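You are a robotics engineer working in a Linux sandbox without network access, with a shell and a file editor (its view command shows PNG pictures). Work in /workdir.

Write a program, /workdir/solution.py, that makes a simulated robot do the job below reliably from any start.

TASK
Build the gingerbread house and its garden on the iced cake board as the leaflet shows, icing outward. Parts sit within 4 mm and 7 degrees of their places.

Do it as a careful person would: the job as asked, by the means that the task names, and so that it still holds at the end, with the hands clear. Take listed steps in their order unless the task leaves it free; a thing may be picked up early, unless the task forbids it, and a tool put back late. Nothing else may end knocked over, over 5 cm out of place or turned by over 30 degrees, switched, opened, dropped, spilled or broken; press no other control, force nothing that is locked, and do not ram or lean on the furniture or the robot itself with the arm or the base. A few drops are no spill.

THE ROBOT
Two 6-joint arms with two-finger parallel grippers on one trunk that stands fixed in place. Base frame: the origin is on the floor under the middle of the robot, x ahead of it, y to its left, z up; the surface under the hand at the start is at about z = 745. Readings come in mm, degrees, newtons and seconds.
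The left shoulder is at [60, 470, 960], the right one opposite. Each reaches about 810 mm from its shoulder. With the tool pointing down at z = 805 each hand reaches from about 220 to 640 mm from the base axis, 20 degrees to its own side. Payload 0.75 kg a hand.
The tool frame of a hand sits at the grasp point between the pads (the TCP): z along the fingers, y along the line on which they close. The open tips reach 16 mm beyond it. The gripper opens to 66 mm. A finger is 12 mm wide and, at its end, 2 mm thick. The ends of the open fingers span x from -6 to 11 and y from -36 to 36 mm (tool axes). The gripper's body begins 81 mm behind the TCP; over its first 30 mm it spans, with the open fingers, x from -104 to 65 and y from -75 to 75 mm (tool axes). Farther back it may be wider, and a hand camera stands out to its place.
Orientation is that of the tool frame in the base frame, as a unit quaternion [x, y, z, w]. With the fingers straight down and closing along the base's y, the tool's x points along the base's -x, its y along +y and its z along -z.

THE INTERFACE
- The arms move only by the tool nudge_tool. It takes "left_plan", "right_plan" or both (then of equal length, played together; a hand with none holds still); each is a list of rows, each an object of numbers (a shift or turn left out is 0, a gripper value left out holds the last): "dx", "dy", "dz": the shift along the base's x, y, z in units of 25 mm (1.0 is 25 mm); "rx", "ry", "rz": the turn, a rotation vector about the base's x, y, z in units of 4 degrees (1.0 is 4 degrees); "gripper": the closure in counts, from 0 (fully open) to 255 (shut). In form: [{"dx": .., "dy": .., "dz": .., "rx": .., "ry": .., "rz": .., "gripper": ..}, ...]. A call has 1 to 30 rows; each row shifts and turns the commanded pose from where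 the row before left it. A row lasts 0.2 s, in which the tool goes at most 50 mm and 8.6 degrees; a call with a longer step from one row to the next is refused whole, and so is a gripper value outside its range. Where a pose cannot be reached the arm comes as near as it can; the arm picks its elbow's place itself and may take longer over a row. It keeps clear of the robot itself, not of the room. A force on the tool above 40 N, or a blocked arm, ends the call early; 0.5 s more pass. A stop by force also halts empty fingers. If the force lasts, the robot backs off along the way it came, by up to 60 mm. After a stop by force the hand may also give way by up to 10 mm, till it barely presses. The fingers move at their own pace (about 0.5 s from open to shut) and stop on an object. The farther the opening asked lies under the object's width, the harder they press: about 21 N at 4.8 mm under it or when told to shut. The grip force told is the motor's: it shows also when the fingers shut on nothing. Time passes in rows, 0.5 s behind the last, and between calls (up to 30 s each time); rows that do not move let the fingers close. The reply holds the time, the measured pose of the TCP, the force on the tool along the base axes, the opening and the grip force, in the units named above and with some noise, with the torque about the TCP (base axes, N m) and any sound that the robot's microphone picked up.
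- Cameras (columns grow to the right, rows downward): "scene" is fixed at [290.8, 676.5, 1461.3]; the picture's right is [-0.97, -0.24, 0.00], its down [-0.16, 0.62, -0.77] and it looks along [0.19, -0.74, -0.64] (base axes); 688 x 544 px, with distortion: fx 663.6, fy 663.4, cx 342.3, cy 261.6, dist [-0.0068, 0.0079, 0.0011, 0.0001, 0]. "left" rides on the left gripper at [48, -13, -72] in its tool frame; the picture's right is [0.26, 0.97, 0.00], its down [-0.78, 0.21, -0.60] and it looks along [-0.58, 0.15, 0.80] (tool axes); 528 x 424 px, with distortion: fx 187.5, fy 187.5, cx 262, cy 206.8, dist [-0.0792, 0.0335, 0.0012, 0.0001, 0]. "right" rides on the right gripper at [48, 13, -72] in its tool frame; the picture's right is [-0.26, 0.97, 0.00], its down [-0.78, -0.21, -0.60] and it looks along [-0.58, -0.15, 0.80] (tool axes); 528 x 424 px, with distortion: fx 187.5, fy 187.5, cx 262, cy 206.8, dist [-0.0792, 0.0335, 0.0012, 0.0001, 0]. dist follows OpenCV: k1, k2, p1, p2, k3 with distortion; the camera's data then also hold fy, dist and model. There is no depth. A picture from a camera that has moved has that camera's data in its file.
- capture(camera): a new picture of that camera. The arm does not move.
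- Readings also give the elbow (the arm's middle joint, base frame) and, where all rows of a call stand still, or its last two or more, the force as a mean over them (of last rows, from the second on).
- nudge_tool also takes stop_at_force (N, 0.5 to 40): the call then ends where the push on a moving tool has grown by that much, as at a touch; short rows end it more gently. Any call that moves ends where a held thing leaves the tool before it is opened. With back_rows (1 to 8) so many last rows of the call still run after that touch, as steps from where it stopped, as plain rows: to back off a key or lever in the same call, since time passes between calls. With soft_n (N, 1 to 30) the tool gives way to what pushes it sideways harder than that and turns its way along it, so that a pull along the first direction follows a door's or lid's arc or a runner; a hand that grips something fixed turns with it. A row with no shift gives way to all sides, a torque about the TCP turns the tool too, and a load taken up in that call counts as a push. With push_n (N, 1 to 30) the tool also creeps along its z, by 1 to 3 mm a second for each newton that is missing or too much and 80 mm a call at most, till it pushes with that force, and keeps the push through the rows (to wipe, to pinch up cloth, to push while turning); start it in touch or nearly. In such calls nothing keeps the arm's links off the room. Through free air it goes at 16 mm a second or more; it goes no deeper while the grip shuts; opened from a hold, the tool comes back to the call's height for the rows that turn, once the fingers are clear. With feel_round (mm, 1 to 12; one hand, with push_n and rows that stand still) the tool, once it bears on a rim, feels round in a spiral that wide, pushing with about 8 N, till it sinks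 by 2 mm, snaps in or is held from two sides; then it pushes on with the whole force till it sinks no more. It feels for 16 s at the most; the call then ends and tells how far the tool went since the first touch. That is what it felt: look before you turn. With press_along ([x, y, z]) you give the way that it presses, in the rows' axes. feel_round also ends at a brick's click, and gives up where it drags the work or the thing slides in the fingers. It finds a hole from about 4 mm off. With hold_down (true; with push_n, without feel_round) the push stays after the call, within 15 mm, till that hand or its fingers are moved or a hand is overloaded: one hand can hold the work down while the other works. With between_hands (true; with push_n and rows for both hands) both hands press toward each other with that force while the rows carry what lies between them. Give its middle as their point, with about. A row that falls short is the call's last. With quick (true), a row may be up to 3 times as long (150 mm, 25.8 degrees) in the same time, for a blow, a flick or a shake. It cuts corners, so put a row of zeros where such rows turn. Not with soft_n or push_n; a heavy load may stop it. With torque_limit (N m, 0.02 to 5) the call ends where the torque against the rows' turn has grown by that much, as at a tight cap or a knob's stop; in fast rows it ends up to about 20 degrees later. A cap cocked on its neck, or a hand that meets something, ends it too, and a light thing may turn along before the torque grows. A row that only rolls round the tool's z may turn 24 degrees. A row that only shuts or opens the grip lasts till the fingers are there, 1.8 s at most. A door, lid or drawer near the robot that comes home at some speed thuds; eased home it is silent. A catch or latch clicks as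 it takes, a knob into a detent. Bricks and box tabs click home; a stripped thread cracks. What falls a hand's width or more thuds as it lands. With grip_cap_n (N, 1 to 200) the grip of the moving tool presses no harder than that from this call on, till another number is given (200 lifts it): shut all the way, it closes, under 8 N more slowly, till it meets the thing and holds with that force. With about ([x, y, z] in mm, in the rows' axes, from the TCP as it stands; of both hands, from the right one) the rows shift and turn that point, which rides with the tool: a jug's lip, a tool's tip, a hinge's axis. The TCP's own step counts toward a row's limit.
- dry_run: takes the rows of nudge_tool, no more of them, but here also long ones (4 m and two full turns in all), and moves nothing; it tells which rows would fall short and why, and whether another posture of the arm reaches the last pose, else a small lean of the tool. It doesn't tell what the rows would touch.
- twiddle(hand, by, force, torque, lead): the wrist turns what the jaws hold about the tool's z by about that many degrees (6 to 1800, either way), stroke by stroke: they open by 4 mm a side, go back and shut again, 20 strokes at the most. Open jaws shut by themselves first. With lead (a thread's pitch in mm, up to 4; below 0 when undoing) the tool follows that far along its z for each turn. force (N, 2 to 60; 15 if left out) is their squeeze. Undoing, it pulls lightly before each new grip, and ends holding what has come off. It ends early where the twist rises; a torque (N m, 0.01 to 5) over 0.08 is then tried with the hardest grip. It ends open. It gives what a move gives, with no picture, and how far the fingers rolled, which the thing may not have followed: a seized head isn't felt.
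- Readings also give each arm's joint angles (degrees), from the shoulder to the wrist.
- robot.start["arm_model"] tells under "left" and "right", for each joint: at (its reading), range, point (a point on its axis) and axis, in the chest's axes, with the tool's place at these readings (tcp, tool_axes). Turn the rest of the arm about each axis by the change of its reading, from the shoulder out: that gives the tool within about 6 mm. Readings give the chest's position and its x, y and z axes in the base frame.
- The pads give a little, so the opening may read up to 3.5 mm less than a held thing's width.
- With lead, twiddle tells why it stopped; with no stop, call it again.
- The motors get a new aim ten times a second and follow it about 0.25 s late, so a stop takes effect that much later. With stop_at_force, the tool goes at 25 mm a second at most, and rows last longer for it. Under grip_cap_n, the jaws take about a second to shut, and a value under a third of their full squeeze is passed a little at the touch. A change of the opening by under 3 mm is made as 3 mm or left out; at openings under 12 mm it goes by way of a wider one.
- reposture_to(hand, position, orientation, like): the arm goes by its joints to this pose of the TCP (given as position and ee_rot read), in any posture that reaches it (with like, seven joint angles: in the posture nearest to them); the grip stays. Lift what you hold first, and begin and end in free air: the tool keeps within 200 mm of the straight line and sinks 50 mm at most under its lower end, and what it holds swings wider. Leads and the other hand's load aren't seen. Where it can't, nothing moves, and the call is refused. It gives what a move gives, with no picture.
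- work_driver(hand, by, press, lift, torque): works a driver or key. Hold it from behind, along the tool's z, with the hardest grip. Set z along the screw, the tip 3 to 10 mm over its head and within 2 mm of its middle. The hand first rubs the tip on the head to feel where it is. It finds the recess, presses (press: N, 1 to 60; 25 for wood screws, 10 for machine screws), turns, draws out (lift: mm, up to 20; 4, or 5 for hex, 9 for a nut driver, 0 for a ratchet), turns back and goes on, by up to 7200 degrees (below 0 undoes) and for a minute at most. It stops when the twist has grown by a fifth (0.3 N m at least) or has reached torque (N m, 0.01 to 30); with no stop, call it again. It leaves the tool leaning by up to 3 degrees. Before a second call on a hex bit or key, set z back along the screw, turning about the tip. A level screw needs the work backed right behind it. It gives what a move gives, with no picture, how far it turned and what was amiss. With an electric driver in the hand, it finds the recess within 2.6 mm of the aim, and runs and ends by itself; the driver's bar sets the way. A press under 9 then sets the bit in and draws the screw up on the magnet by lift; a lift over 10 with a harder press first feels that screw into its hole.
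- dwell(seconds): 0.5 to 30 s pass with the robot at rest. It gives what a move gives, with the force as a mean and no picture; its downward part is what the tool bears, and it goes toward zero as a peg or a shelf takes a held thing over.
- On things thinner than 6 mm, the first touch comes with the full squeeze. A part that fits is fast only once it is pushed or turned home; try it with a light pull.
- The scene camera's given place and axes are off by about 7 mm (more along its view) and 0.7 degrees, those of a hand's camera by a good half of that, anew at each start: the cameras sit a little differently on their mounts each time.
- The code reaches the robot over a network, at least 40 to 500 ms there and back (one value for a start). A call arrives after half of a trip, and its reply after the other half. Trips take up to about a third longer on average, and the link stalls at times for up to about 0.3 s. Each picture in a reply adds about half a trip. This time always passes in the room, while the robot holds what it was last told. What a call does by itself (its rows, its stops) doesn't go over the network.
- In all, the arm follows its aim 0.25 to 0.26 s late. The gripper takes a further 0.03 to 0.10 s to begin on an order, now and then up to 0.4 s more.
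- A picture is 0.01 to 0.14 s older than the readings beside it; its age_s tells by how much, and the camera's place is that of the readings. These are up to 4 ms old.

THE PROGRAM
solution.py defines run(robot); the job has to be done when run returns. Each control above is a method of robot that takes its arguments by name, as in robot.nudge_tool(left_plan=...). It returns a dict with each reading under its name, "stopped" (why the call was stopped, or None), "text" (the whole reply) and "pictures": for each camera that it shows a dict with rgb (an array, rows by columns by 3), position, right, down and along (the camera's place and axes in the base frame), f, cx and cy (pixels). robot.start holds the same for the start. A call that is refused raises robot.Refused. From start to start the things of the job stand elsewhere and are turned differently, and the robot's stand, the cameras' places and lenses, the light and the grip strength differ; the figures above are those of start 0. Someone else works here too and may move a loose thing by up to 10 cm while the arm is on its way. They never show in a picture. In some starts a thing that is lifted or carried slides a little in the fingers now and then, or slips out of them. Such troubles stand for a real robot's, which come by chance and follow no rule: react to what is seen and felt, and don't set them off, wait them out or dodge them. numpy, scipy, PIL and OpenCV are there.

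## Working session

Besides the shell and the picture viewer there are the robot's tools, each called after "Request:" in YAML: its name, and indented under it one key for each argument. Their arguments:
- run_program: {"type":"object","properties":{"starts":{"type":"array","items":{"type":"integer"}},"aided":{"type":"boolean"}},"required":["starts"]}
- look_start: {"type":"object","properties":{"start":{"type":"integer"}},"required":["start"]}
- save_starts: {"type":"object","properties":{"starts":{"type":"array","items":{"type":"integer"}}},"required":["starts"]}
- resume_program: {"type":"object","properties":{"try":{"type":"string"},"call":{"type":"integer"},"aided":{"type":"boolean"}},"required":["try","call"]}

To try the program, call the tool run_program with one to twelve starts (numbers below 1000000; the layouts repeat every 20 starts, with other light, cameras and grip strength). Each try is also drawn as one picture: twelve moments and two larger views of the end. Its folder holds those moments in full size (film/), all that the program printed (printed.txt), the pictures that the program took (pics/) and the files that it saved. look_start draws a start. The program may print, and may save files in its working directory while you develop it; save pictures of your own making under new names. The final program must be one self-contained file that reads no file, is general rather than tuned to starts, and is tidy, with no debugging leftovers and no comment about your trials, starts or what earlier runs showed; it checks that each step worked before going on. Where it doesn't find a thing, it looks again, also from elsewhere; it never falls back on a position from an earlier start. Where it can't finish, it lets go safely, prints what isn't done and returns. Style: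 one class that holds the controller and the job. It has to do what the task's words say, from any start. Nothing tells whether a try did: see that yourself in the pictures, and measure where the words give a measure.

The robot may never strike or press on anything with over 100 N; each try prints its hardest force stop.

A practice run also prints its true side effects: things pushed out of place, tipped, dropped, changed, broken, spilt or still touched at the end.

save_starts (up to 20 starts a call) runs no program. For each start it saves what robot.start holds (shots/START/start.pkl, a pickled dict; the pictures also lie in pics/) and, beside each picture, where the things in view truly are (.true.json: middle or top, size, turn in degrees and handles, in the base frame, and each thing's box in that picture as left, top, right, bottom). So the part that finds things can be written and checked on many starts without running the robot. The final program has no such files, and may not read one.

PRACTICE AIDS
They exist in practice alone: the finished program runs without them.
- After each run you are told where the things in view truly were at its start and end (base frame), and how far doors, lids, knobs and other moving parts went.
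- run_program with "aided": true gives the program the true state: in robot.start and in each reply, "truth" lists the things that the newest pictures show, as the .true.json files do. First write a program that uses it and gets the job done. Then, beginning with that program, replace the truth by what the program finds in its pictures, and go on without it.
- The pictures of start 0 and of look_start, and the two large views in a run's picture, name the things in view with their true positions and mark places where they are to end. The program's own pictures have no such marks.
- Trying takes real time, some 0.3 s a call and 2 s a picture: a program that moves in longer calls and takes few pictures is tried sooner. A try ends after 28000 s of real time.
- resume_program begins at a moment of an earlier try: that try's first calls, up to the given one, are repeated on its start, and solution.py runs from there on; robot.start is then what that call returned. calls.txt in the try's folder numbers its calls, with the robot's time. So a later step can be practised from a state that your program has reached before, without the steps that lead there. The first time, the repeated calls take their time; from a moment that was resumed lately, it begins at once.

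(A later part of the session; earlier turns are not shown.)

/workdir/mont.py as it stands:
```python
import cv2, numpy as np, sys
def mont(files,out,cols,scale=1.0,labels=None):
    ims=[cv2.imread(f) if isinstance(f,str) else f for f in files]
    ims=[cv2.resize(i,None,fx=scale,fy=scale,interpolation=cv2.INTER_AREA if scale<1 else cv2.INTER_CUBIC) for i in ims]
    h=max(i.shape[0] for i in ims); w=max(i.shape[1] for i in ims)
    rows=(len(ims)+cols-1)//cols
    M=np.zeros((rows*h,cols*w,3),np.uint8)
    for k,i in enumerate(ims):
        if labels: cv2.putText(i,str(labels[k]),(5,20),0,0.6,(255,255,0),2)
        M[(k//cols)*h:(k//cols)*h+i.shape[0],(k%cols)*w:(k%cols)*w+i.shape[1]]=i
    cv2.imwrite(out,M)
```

View /workdir/v/sc0.png

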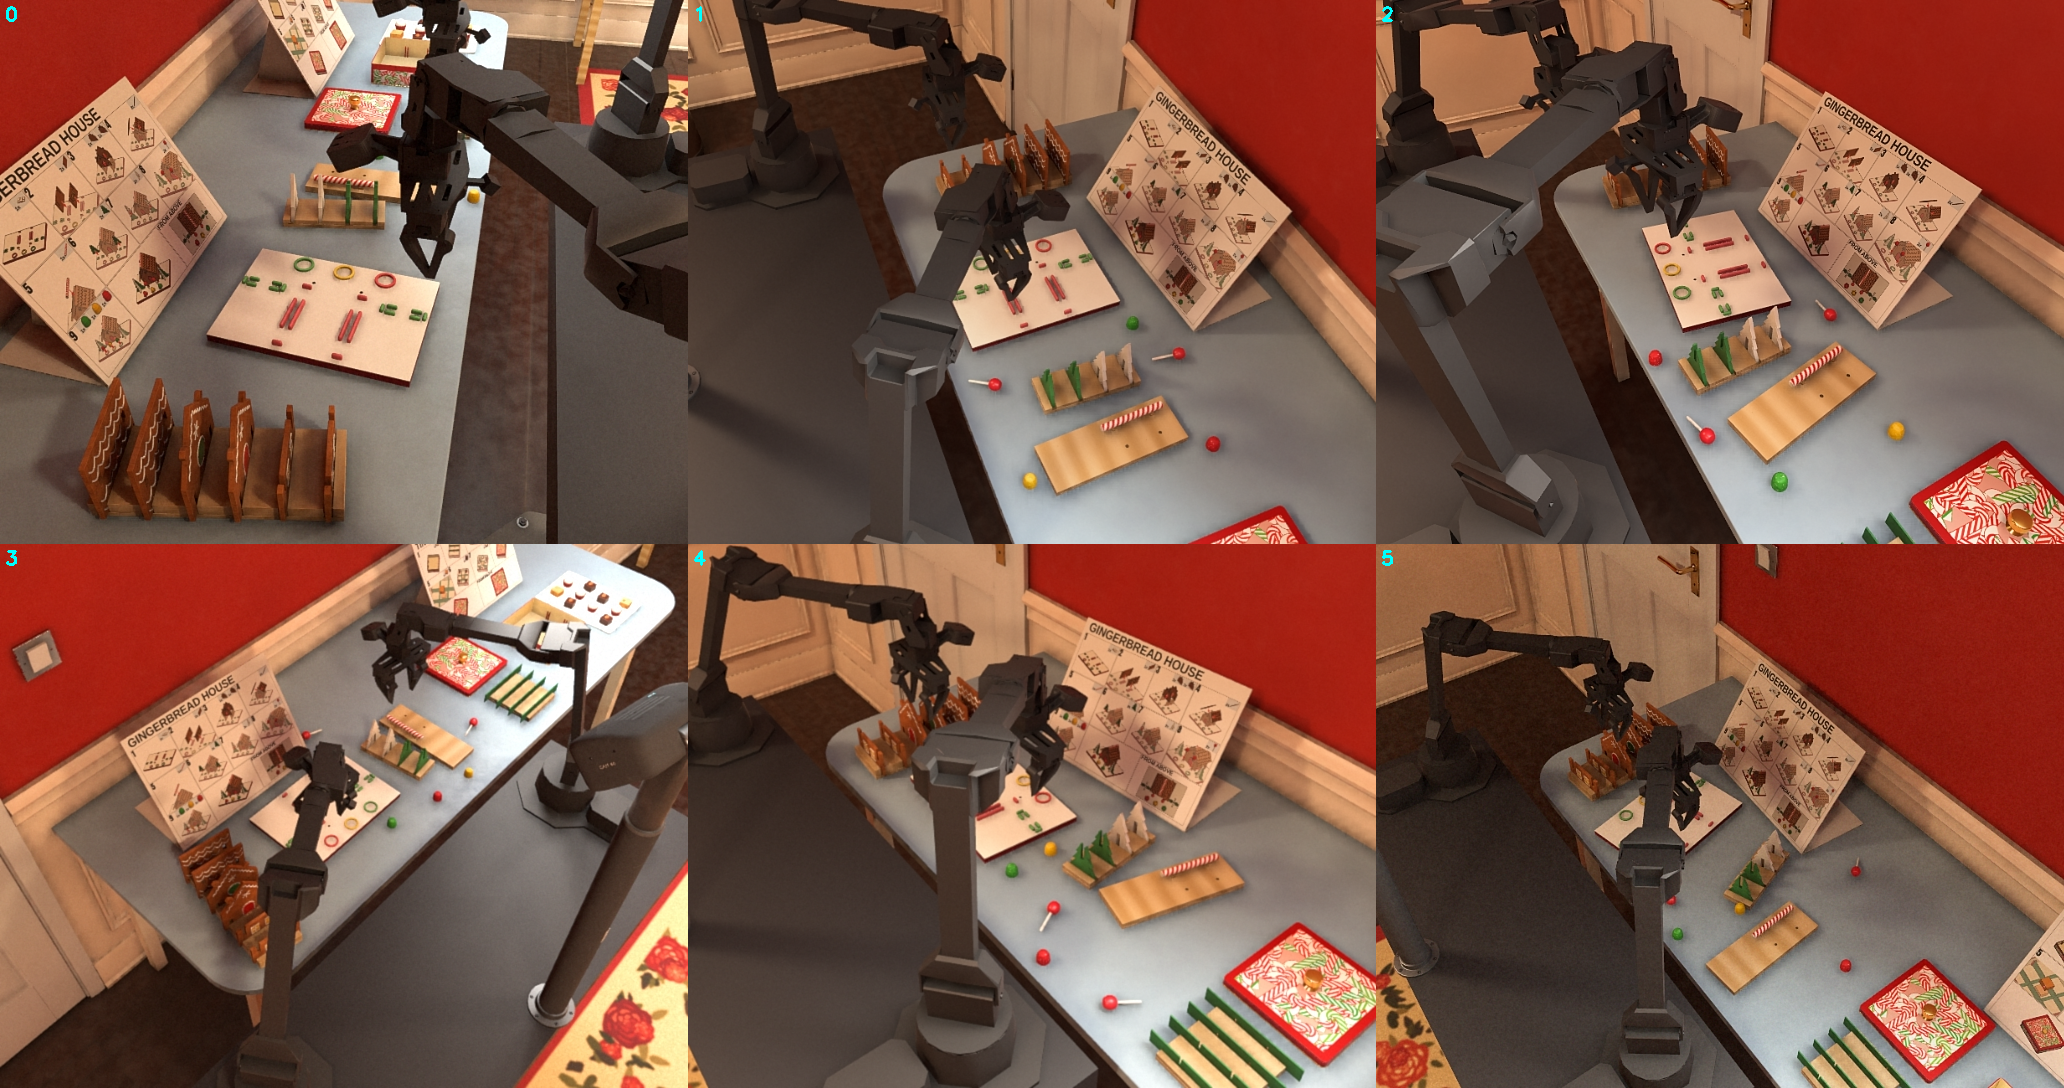

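View /workdir/v/sc1.png

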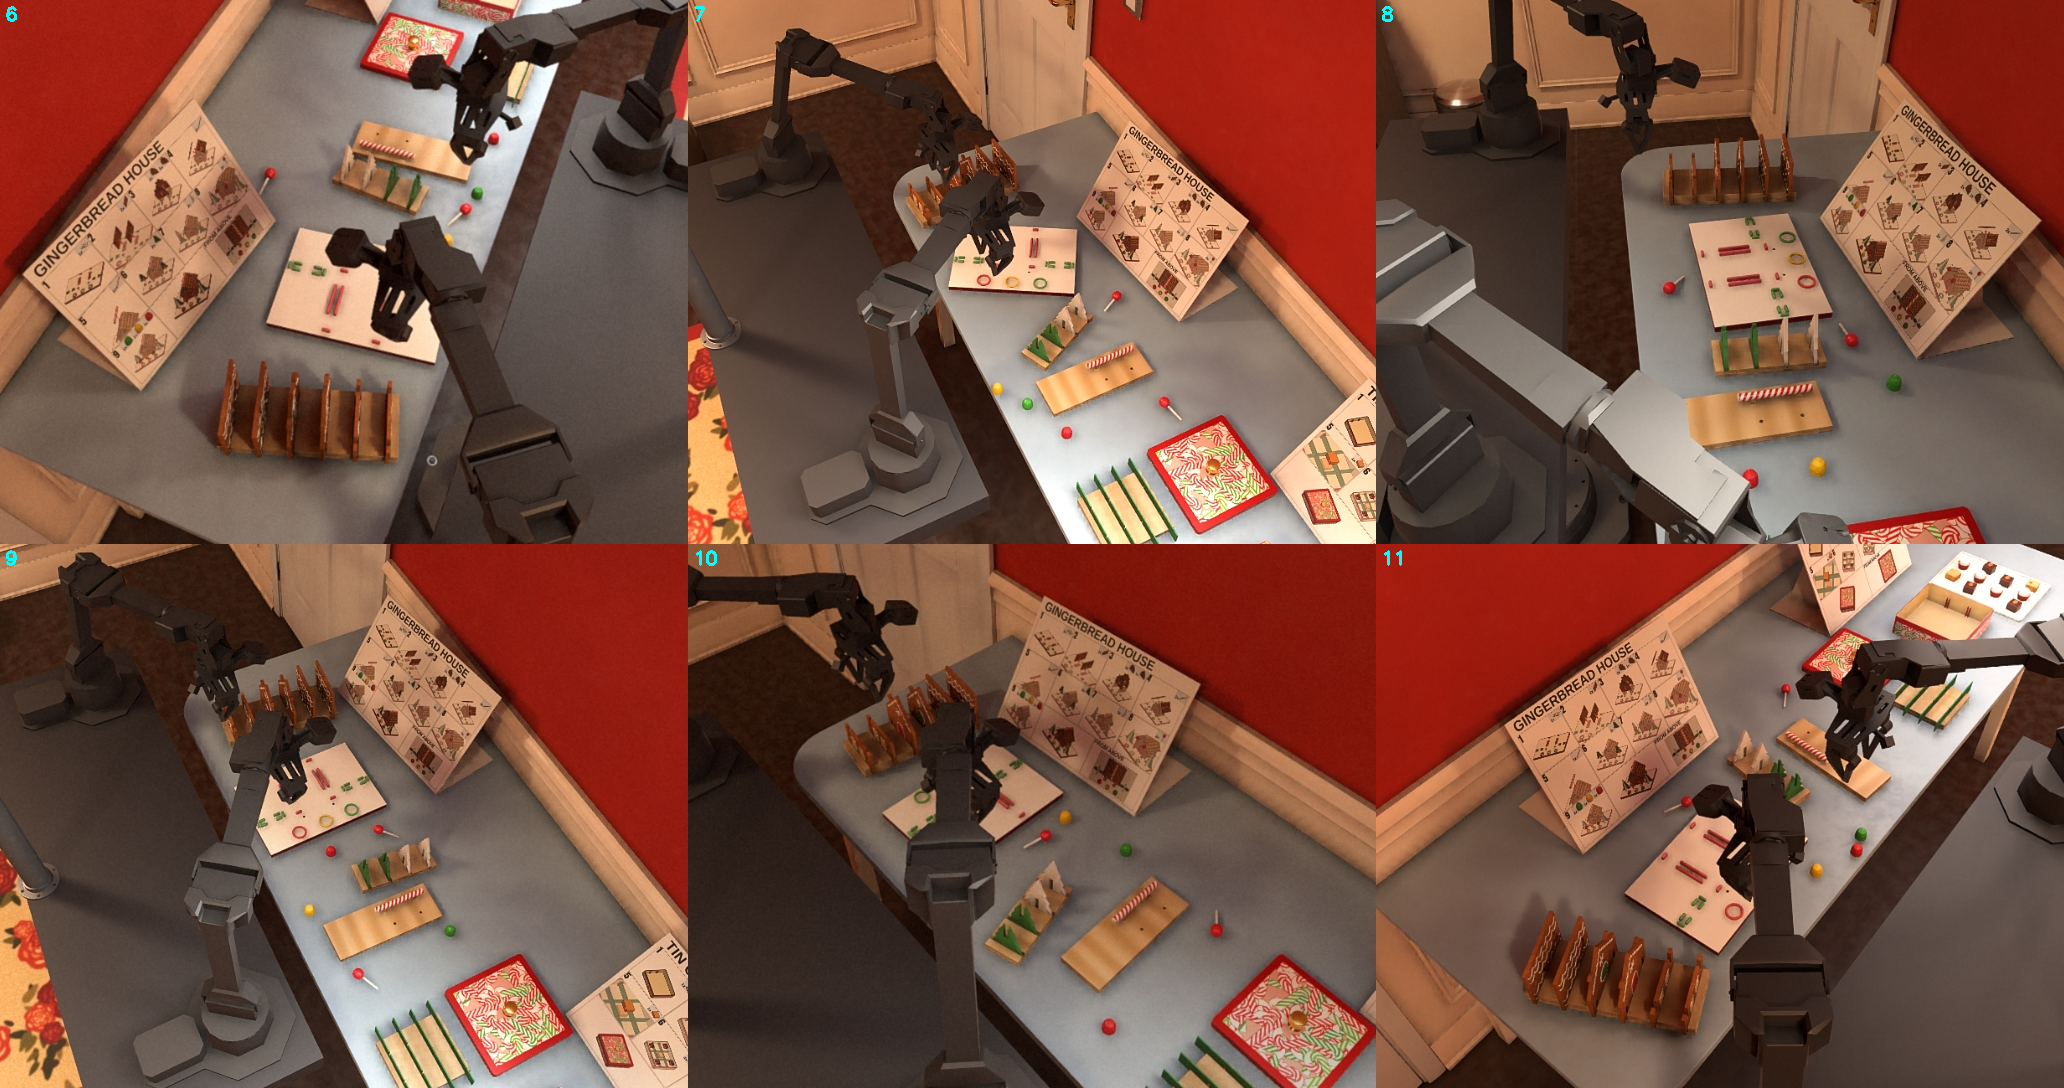

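View /workdir/v/sc2.png

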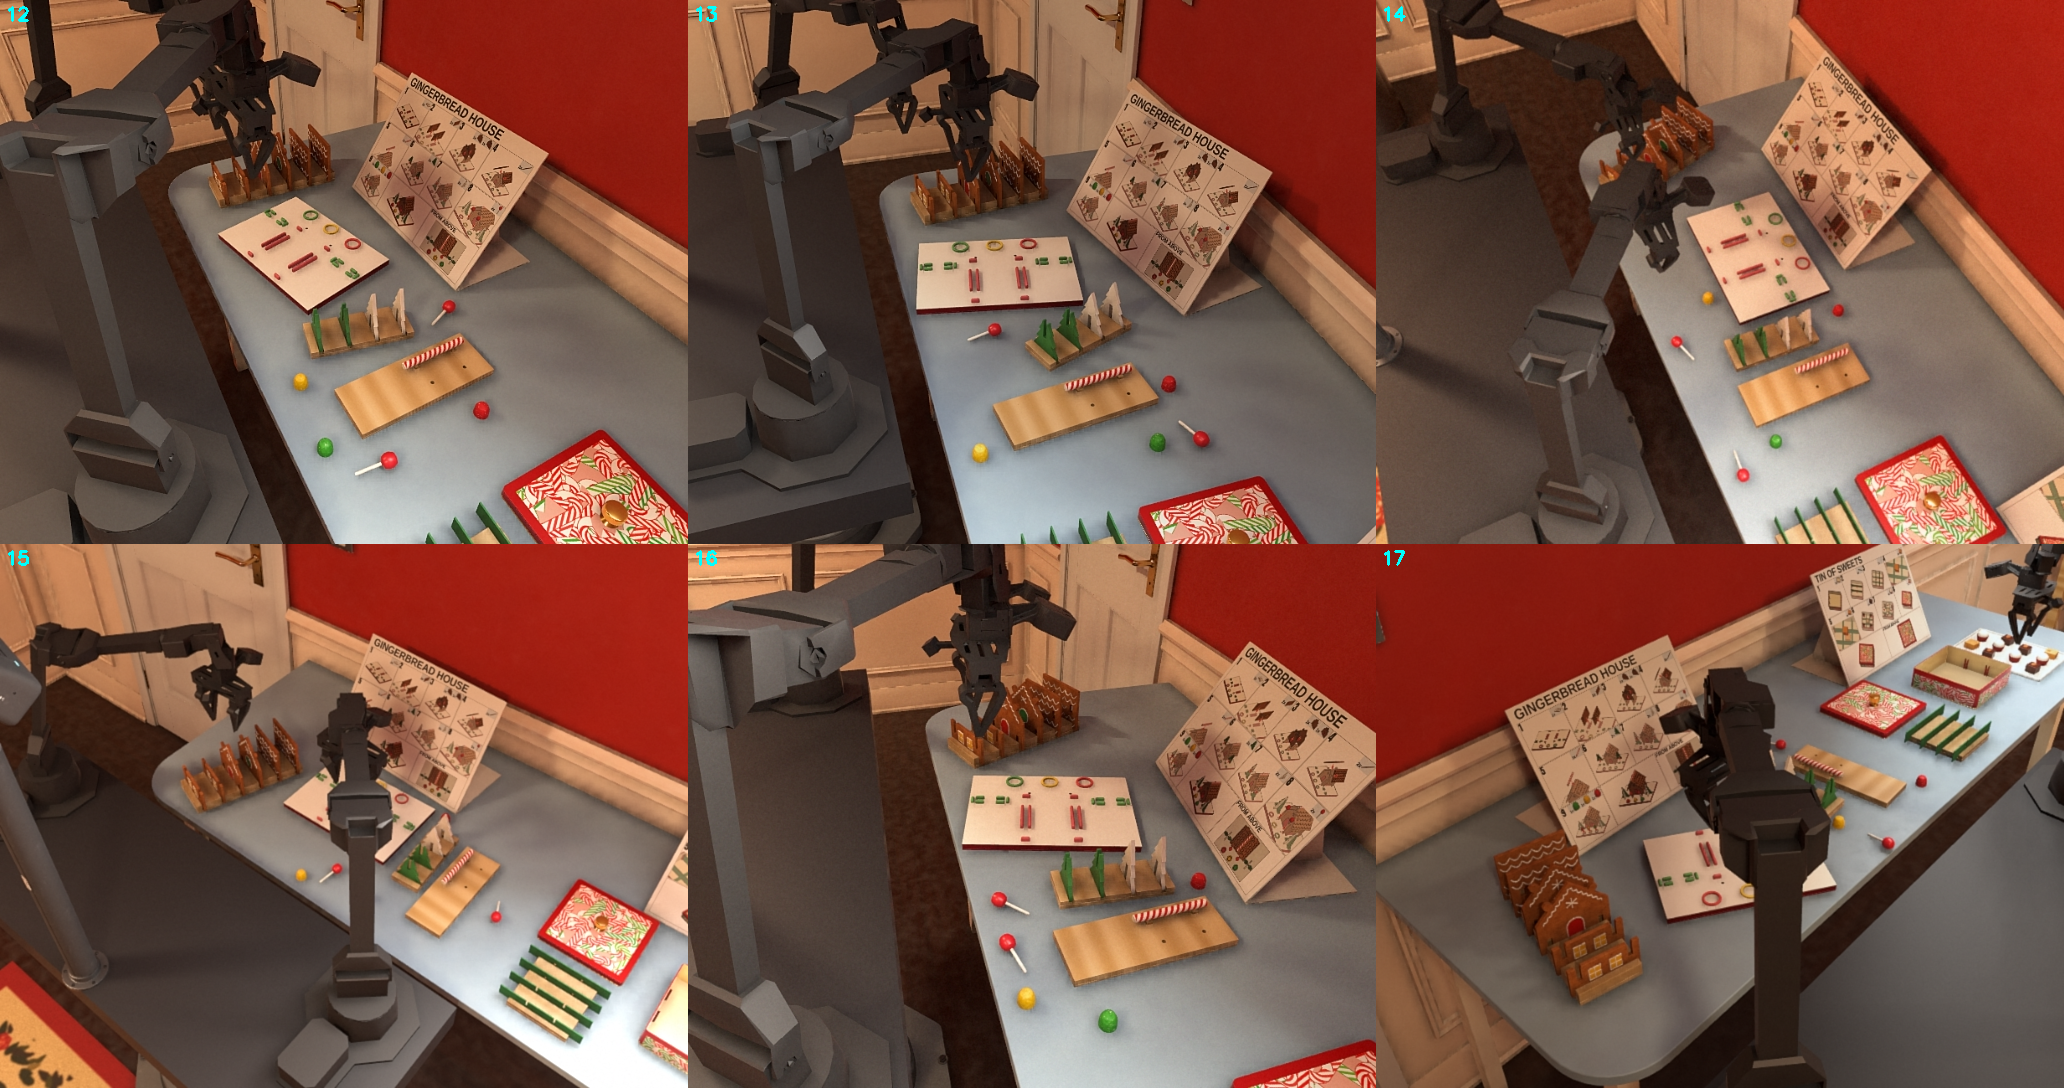

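```bash
cd /workdir; cat > lib.py <<'E'
import cv2, numpy as np, json, pickle
from scipy.spatial.transform import Rotation as Rot
class Cam:
    def __init__(s,d):
        s.p=np.array(d['position'],float); R=np.array([d['right'],d['down'],d['along']],float).T
        u,_,vt=np.linalg.svd(R); s.R=u@vt
        s.K=np.array([[d['f'],0,d['cx']],[0,d.get('fy',d['f']),d['cy']],[0,0,1.]]); s.D=np.array(d['dist'],float)
    def proj(s,P):
        P=np.asarray(P,float).reshape(-1,3); c=(P-s.p)@s.R
        x=c[:,0]/c[:,2]; y=c[:,1]/c[:,2]; r=x*x+y*y; k1,k2,p1,p2,k3=s.D
        g=1+k1*r+k2*r*r+k3*r**3
        return np.stack([s.K[0,0]*(x*g+2*p1*x*y+p2*(r+2*x*x))+s.K[0,2], s.K[1,1]*(y*g+p1*(r+2*y*y)+2*p2*x*y)+s.K[1,2]],1)
    def ray(s,uv):
        uv=np.asarray(uv,float).reshape(-1,1,2)
        n=cv2.undistortPointsIter(uv,s.K,s.D,None,None,(3,40,1e-9)).reshape(-1,2)
        return np.c_[n,np.ones(len(n))]@s.R.T
    def onz(s,uv,z):
        r=s.ray(uv); return s.p+r*((z-s.p[2])/r[:,2])[:,None]
def load(f):
    return cv2.imread(f+'.png'),Cam(json.load(open(f+'.json')))
def truth(s): return json.load(open(f'/workdir/shots/{s}/pics/000_scene.true.json'))['things']
E
python3 - <<'E'
from lib import *
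im,c=load('shots/0/pics/000_scene')
print(c.onz([[227,215],[108,385]],745))
im,c=load('shots/16/pics/000_scene')
src=np.float32([[1248-688,642-544],[1395-688,735-544],[1248-688,901-544],[1156-688,762-544]])
print(c.onz(src[2:],745))
im,c=load('shots/13/pics/000_scene')
src=np.float32([[1133-688,79],[1273-688,174],[1185-688,314],[1066-688,213]])
print(c.onz(src[2:],745))
H=cv2.getPerspectiveTransform(src,np.float32([[0,0],[1200,0],[1200,1000],[0,1000]]))
cv2.imwrite('v/leaf13.png',cv2.warpPerspective(im,H,(1200,1000),flags=cv2.INTER_CUBIC))
E
```

```text
[[ 738.39642712 -231.29605959  745.        ]
 [ 748.40572635  181.90993493  745.        ]]
[[ 708.6068185  -270.80655867  745.        ]
 [ 761.99567992  155.05193533  745.        ]]
[[ 733.52068942 -282.24036846  745.        ]
 [ 642.16846086  124.58582607  745.        ]]
```

View /workdir/v/leaf13.png

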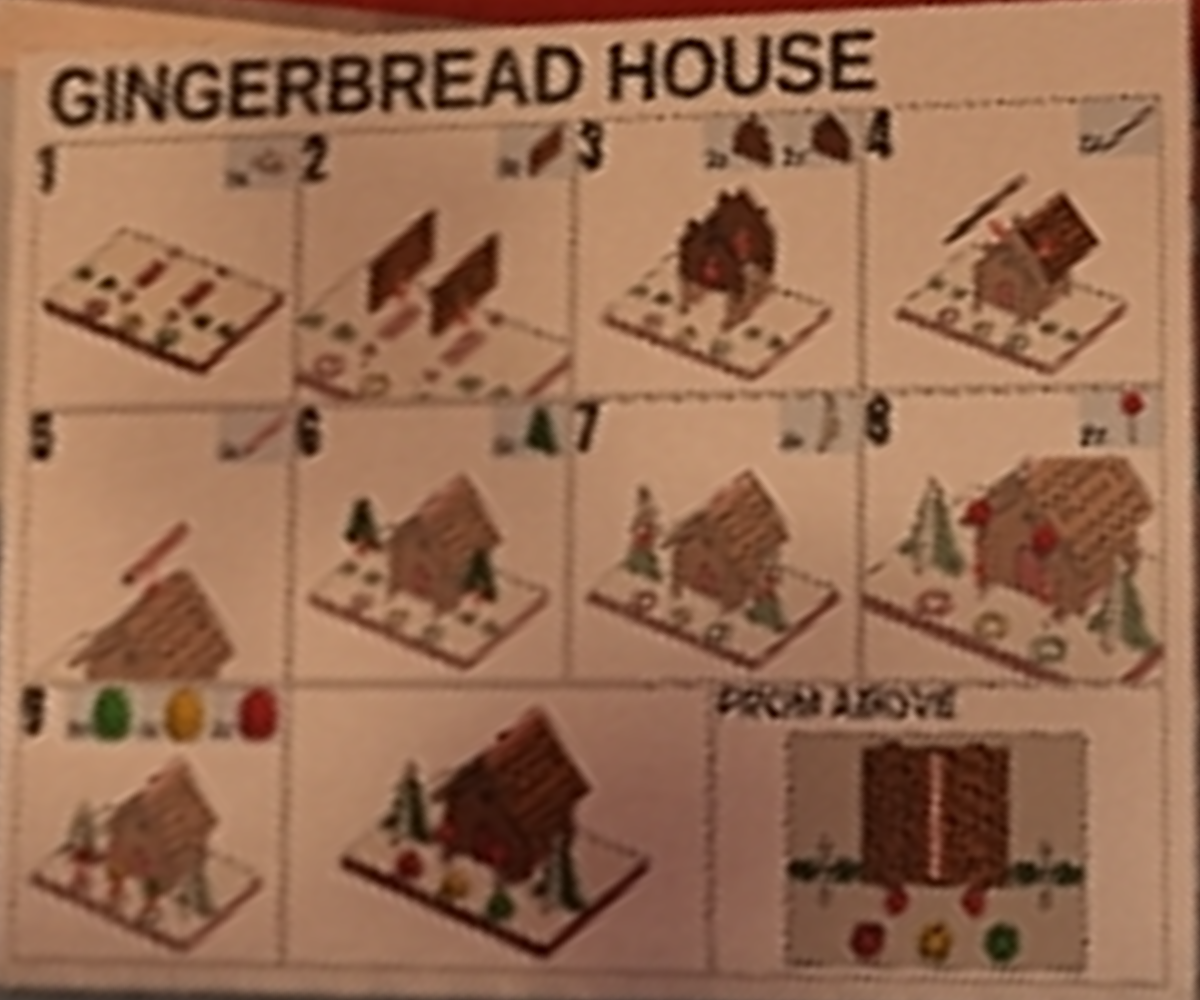

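```bash
cd /workdir
cat > ex_head.py <<'E'
import numpy as np, pickle, cv2
from scipy.spatial.transform import Rotation as Rot
class Ex:
    def __init__(s,robot):
        s.r=robot; s.last=robot.start; s.log=[]; s.n=0
        s.cmd={h:s.pose(h) for h in('left','right')}
    def pose(s,h):
        return np.array(s.last[h+'_position'],float),Rot.from_quat(s.last[h+'_ee_rot']).as_matrix()
    def note(s,tag,o):
        s.last={**s.last,**o}
        s.log.append((tag,{k:v for k,v in o.items()}))
    def go(s,h,p,R=None,grip=None,v=30,w=6,**kw):
        p0,R0=s.cmd[h]; R=R0 if R is None else R; p=np.array(p,float)
        rv=Rot.from_matrix(R@R0.T).as_rotvec(degrees=True)
        n=int(max(1,np.ceil(np.linalg.norm(p-p0)/v),np.ceil(np.linalg.norm(rv)/w)))
        d=(p-p0)/n/25; q=rv/n/4
        row=dict(dx=d[0],dy=d[1],dz=d[2],rx=q[0],ry=q[1],rz=q[2]); row={k:float(x) for k,x in row.items()}
        if grip is not None: row['gripper']=grip
        while n>0:
            o=s.r.nudge_tool(**{h+'_plan':[row]*min(n,30)},**kw); n-=30
            s.note('go',o)
        s.cmd[h]=(p,R); pm,Rm=s.pose(h)
        print(h,'t',o['time_s'],'cmd',p.round(1),'err',(pm-p).round(1),Rot.from_matrix(Rm@R.T).as_rotvec(degrees=True).round(1),'F',o[h+'_contact_force'],'gap',o[h+'_finger_gap'],o['stopped'],list(o['pictures']))
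        return o
    def cap(s,c,tag=''):
        o=s.r.capture(camera=c); s.note('cap:'+c+':'+tag,o); return o
    def save(s):
        pickle.dump(s.log,open('log.pkl','wb'))
def ori(head=0,tilt=0,roll=0):
    "tool leaning outward by tilt toward heading head; roll about tool z"
    R0=np.diag([-1.,1,-1])
    return Rot.from_euler('z',head,degrees=True).as_matrix()@Rot.from_euler('y',-tilt,degrees=True).as_matrix()@R0@Rot.from_euler('z',roll,degrees=True).as_matrix()
E
python3 - <<'E'
from lib import *
_,a=load('shots/0/pics/000_scene'); _,b=load('shots/0/pics/000_right')
ra=a.ray([125,77])[0]; rb=b.ray([343,370])[0]
t=np.linalg.lstsq(np.c_[ra,-rb],b.p-a.p,rcond=None)[0]; print(a.p+ra*t[0],b.p+rb*t[1])
E
cat ex_head.py > solution.py; cat >> solution.py <<'E'
def run(robot):
    e=Ex(robot)
    o=e.go('right',[400,-450,1030])
    print(o['text'])
    o=e.cap('scene'); print(o['text']); print(list(o))
    e.go('left',[560,120,1050],ori(-30,40)); e.cap('left')
    e.go('left',[680,110,1000],ori(-15,60)); e.cap('left')
    e.go('left',[700,40,1000],ori(-25,65)); e.cap('left')
    e.go('left',[670,110,900],ori(-15,55)); e.cap('left')
    e.go('left',[680,30,900],ori(-25,60)); e.cap('left')
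    e.go('left',[400,250,1000],ori(0,0)); e.cap('left')
    e.go('right',[560,-200,1050],ori(30,40)); e.cap('right')
    e.go('right',[690,-150,1000],ori(15,60)); e.cap('right')
    e.go('right',[700,-70,1000],ori(25,65)); e.cap('right')
    e.go('right',[670,-150,900],ori(15,55)); e.cap('right')
    e.go('right',[680,-70,900],ori(25,60)); e.cap('right')
    e.go('right',[500,-90,900],ori(40,15)); e.cap('right')
    e.go('right',[500,-90,830],ori(40,15)); e.cap('right')
    e.save()
E
```

```text
[ 908.78553314 -264.69802638  980.28109268] [ 910.50810091 -267.58935237  988.15153649]
```

Request:
run_program:
  starts: [0]
  aided: true

```text
start 0: the program ran to its end; ended at 27 s after 28 calls; force stops 0; side effects: none; picture: runs/003_start0/film.png
truly, at the start (base frame, mm): iced cake board middle [506.0, -51.0, 756.0], turned -4.0 degrees; gingerbread wall middle [429.0, 231.0, 782.0], turned -78.0 degrees; door gable middle [531.0, 252.0, 817.0], turned -78.0 degrees; gingerbread roof panel middle [632.0, 274.0, 803.0], turned -78.0 degrees; gingerbread wall middle [480.0, 242.0, 782.0], turned -78.0 degrees; window gable middle [582.0, 263.0, 817.0], turned -78.0 degrees; gingerbread roof panel middle [683.0, 285.0, 803.0], turned -78.0 degrees; green tree cookie middle [485.0, -318.0, 788.0], turned -80.0 degrees; white tree cookie middle [584.0, -300.0, 796.0], turned -80.0 degrees; green tree cookie middle [534.0, -309.0, 788.0], turned -80.0 degrees; white tree cookie middle [633.0, -292.0, 796.0], turned -80.0 degrees; peppermint stick middle [564.0, -395.0, 768.0], turned -90.0 degrees; lollipop middle [364.0, -512.0, 753.0], turned -170.0 degrees; lollipop middle [420.0, -574.0, 753.0], turned 172.0 degrees; red gumdrop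 middle [350.0, -268.0, 756.0], turned 36.0 degrees; yellow gumdrop middle [314.0, -418.0, 756.0], turned 123.0 degrees
truly, at the end (base frame, mm): iced cake board middle [506.0, -51.0, 756.0], turned -4.0 degrees; gingerbread wall middle [429.0, 231.0, 782.0], turned -78.0 degrees; door gable middle [531.0, 252.0, 817.0], turned -78.0 degrees; gingerbread roof panel middle [632.0, 274.0, 803.0], turned -78.0 degrees; gingerbread wall middle [480.0, 242.0, 782.0], turned -78.0 degrees; window gable middle [582.0, 263.0, 817.0], turned -78.0 degrees; gingerbread roof panel middle [683.0, 285.0, 803.0], turned -78.0 degrees; white tree cookie middle [633.0, -292.0, 796.0], turned -80.0 degrees; short slotted holder middle [559.0, -305.0, 753.0], turned -80.0 degrees; long slotted holder middle [556.0, 258.0, 758.0], turned -78.0 degrees; gingerbread house leaflet middle [856.0, -49.0, 878.0], turned -92.0 degrees
right t 1.6 cmd [ 400. -450. 1030.] err [ 1.7  2.5 -5.8] [ 0.1  0.8 -0. ] F [10.9, 1.0, -0.5] gap 65.9 None []
time_s: 1.6
left_position: [344.2, 83.0, 1006.2]
left_ee_rot: [0.001, 1.0, 0.005, -0.004]
left_contact_force: [4.0, -7.6, 3.8]
left_wrist_torque: [0.22, 0.05, -0.02]
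left_finger_gap: 65.9
left_grasp_force: 0.1
left_joint angles: [53.7, 25.5, 0.0, 64.3, 0.1, 91.0, 53.6]
left_elbow: [167.8, 322.9, 1205.1]
right_position: [401.7, -447.5, 1024.2]
right_ee_rot: [-0.001, 1.0, -0.001, -0.011]
right_contact_force: [10.9, 1.0, -0.5]
right_wrist_torque: [0.1, -0.3, -0.03]
right_finger_gap: 65.9
right_grasp_force: 0.1
right_joint angles: [3.7, -2.0, 0.0, 99.2, 0.0, 84.1, 3.6]
right_elbow: [108.9, -466.9, 1262.1]
right joints allow a turn about the tool's z of: [170.0, -170.0]
chest position: [0.1, -0.1, 960.0]
chest axes: [[1.0, 0.0, 0.0], [0.0, 1.0, 0.0], [0.0, 0.0, 1.0]]
taken
['stopped', 'text', 'taken', 'truth', 'pictures']
left t 4.3 cmd [ 560.  120. 1050.] err [-2.7 -0.9 -2.4] [-0.1  0.9 -0.6] F [-11.6, 7.7, -3.7] gap 65.9 None []
left t 6.0 cmd [ 680.  110. 1000.] err [-4.9  0.1 -3.4] [ 0.   1.3 -0.9] F [-16.3, 11.9, -1.9] gap 65.9 None []
left t 7.5 cmd [ 700.   40. 1000.] err [-0.5  0.5 -2.6] [-0.   0.7 -0.7] F [-10.2, 9.4, 1.3] gap 65.9 None []
left t 9.3 cmd [670. 110. 900.] err [ -2.4   0.9 -27.6] [ 1.1  2.2 -0.8] F [19.0, -15.3, -6.2] gap 65.9 None []
left t 10.6 cmd [680.  30. 900.] err [-0.9  3.3 -4.1] [-0.1  0.7 -0.8] F [-18.7, 17.2, 2.5] gap 65.9 None []
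left t 13.9 cmd [ 400.  250. 1000.] err [ 3.1 -4.1 -5.8] [ 0.1  0.6 -0.3] F [13.4, -8.8, 1.6] gap 65.9 None []
right t 16.6 cmd [ 560. -200. 1050.] err [-1.8 -5.1 -4.2] [ 0.   1.  -0.3] F [-14.3, -6.7, -4.2] gap 65.9 None []
right t 18.3 cmd [ 690. -150. 1000.] err [-3.4 -4.2 -6.4] [-0.2  1.1  0.2] F [-17.6, -11.8, -0.3] gap 65.9 None []
right t 19.6 cmd [ 700.  -70. 1000.] err [-1.5 -2.4 -7.5] [-0.6  0.6  0.2] F [-23.3, -16.9, -1.6] gap 65.9 None []
right t 21.3 cmd [ 670. -150.  900.] err [ -3.8   0.2 -31.4] [-1.2  2.   0.2] F [19.1, 13.3, -8.1] gap 65.9 None []
right t 22.6 cmd [680. -70. 900.] err [-4.  -4.7 -7.5] [-0.5  0.5 -0.1] F [-16.3, -13.7, 3.9] gap 65.9 None []
right t 25.1 cmd [500. -90. 900.] err [ -2.4  -3.9 -25.8] [-1.1  1.9 -0.1] F [3.0, 2.3, -6.4] gap 65.9 None []
right t 26.4 cmd [500. -90. 830.] err [ 0.3 -1.1  4.2] [ 0.4 -0.  -0.1] F [3.6, 3.0, 5.7] gap 65.9 None []
```

```bash
cd /workdir; ls runs/003_start0 runs/003_start0/pics; cat runs/003_start0/calls.txt | head; python3 -c "
from mont import *
import glob
f=sorted(glob.glob('runs/003_start0/pics/*left.png'))[1:]+sorted(glob.glob('runs/003_start0/pics/*right.png'))[1:]
print(f)
ims=[cv2.rotate(cv2.imread(x),cv2.ROTATE_180) for x in f]
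mont(ims[:12],'v/a.png',4,1.0,list(range(12)))"
```

```text
runs/003_start0:
calls.txt
film
film.png
log.pkl
pics
printed.txt
solution.py

runs/003_start0/pics:
000_left.json
000_left.png
000_right.json
000_right.png
000_scene.json
000_scene.png
002_scene.json
002_scene.png
004_left.json
004_left.png
006_left.json
006_left.png
009_left.json
009_left.png
011_left.json
011_left.png
013_left.json
013_left.png
016_left.json
016_left.png
018_right.json
018_right.png
020_right.json
020_right.png
023_right.json
023_right.png
025_right.json
025_right.png
027_right.json
027_right.png
030_right.json
030_right.png
032_right.json
032_right.png
1 1.6 s nudge_tool
2 1.7 s capture
3 4.3 s nudge_tool
4 4.4 s capture
5 6.0 s nudge_tool
6 6.1 s capture
7 7.5 s nudge_tool
8 7.6 s capture
9 9.3 s nudge_tool
10 9.3 s capture
['runs/003_start0/pics/004_left.png', 'runs/003_start0/pics/006_left.png', 'runs/003_start0/pics/009_left.png', 'runs/003_start0/pics/011_left.png', 'runs/003_start0/pics/013_left.png', 'runs/003_start0/pics/016_left.png', 'runs/003_start0/pics/018_right.png', 'runs/003_start0/pics/020_right.png', 'runs/003_start0/pics/023_right.png', 'runs/003_start0/pics/025_right.png', 'runs/003_start0/pics/027_right.png', 'runs/003_start0/pics/030_right.png', 'runs/003_start0/pics/032_right.png']
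```

View /workdir/v/a.png

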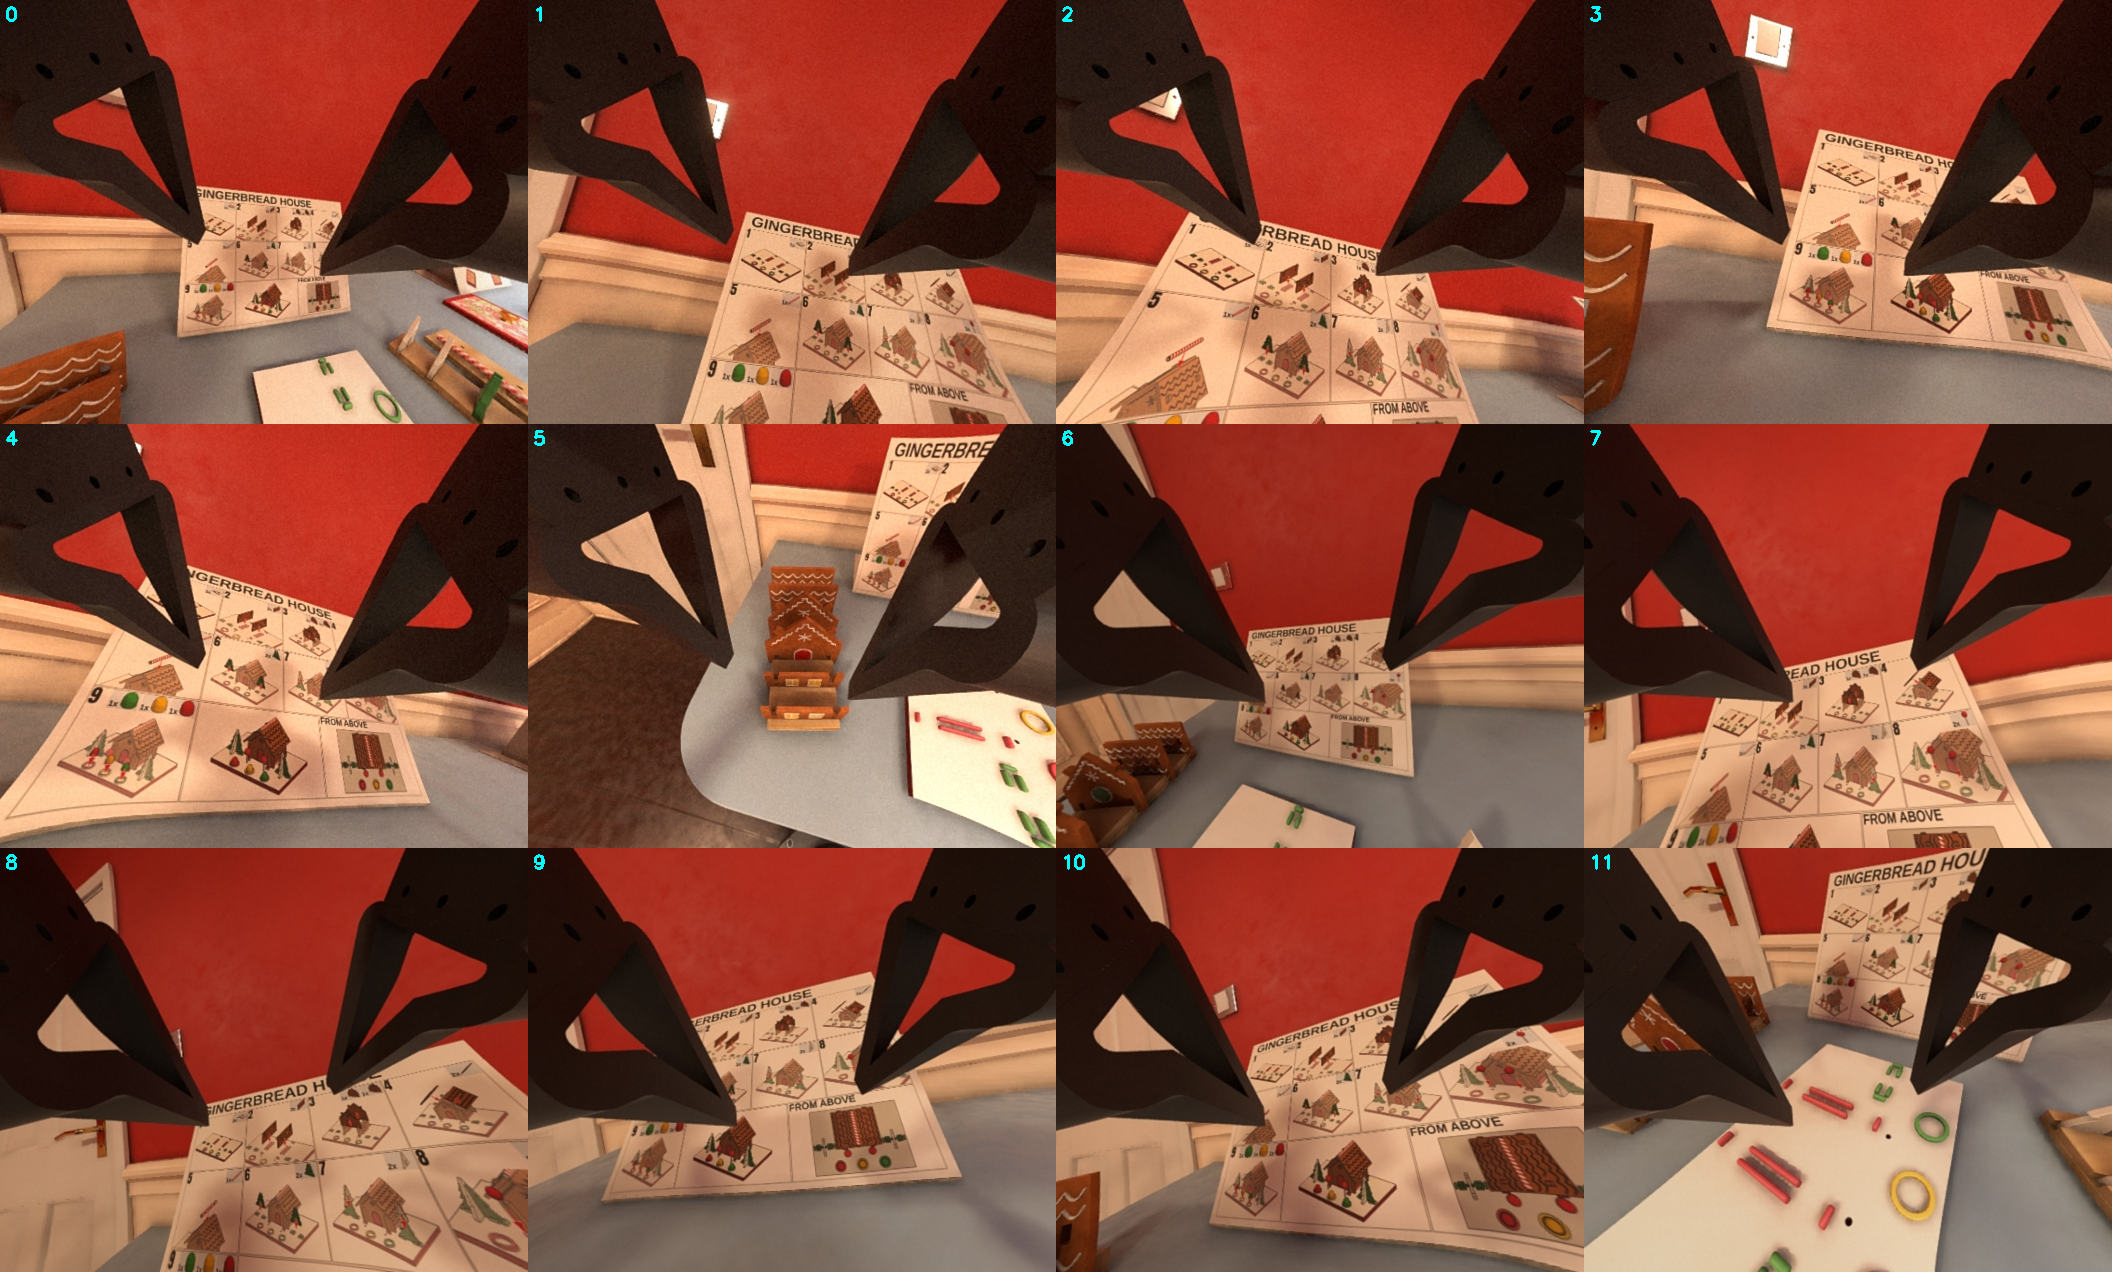

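View /workdir/runs/003_start0/film.png

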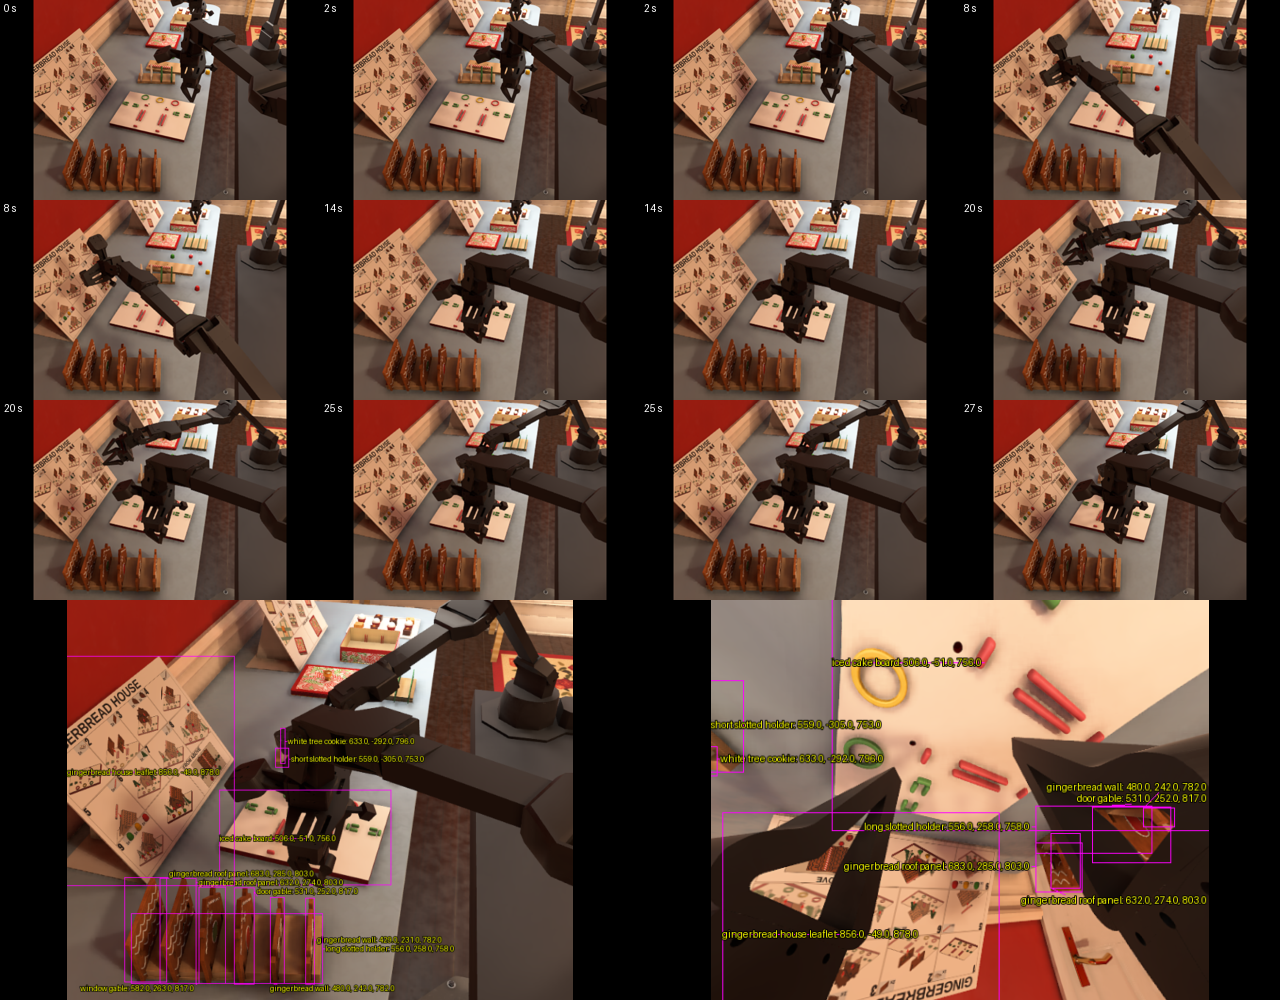

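```bash
cd /workdir; python3 -c "
from mont import *
def c(f,x0,y0,x1,y1):
    i=cv2.rotate(cv2.imread('runs/003_start0/pics/'+f+'.png'),cv2.ROTATE_180)[y0:y1,x0:x1]
    return cv2.resize(i,None,fx=3.2,fy=3.2,interpolation=cv2.INTER_LANCZOS4)
mont([c('009_left',40,220,350,424),c('023_right',218,190,528,394),c('013_left',30,200,340,404),c('027_right',218,200,528,404)],'v/a.png',2)"
```

```text
(no output)
```

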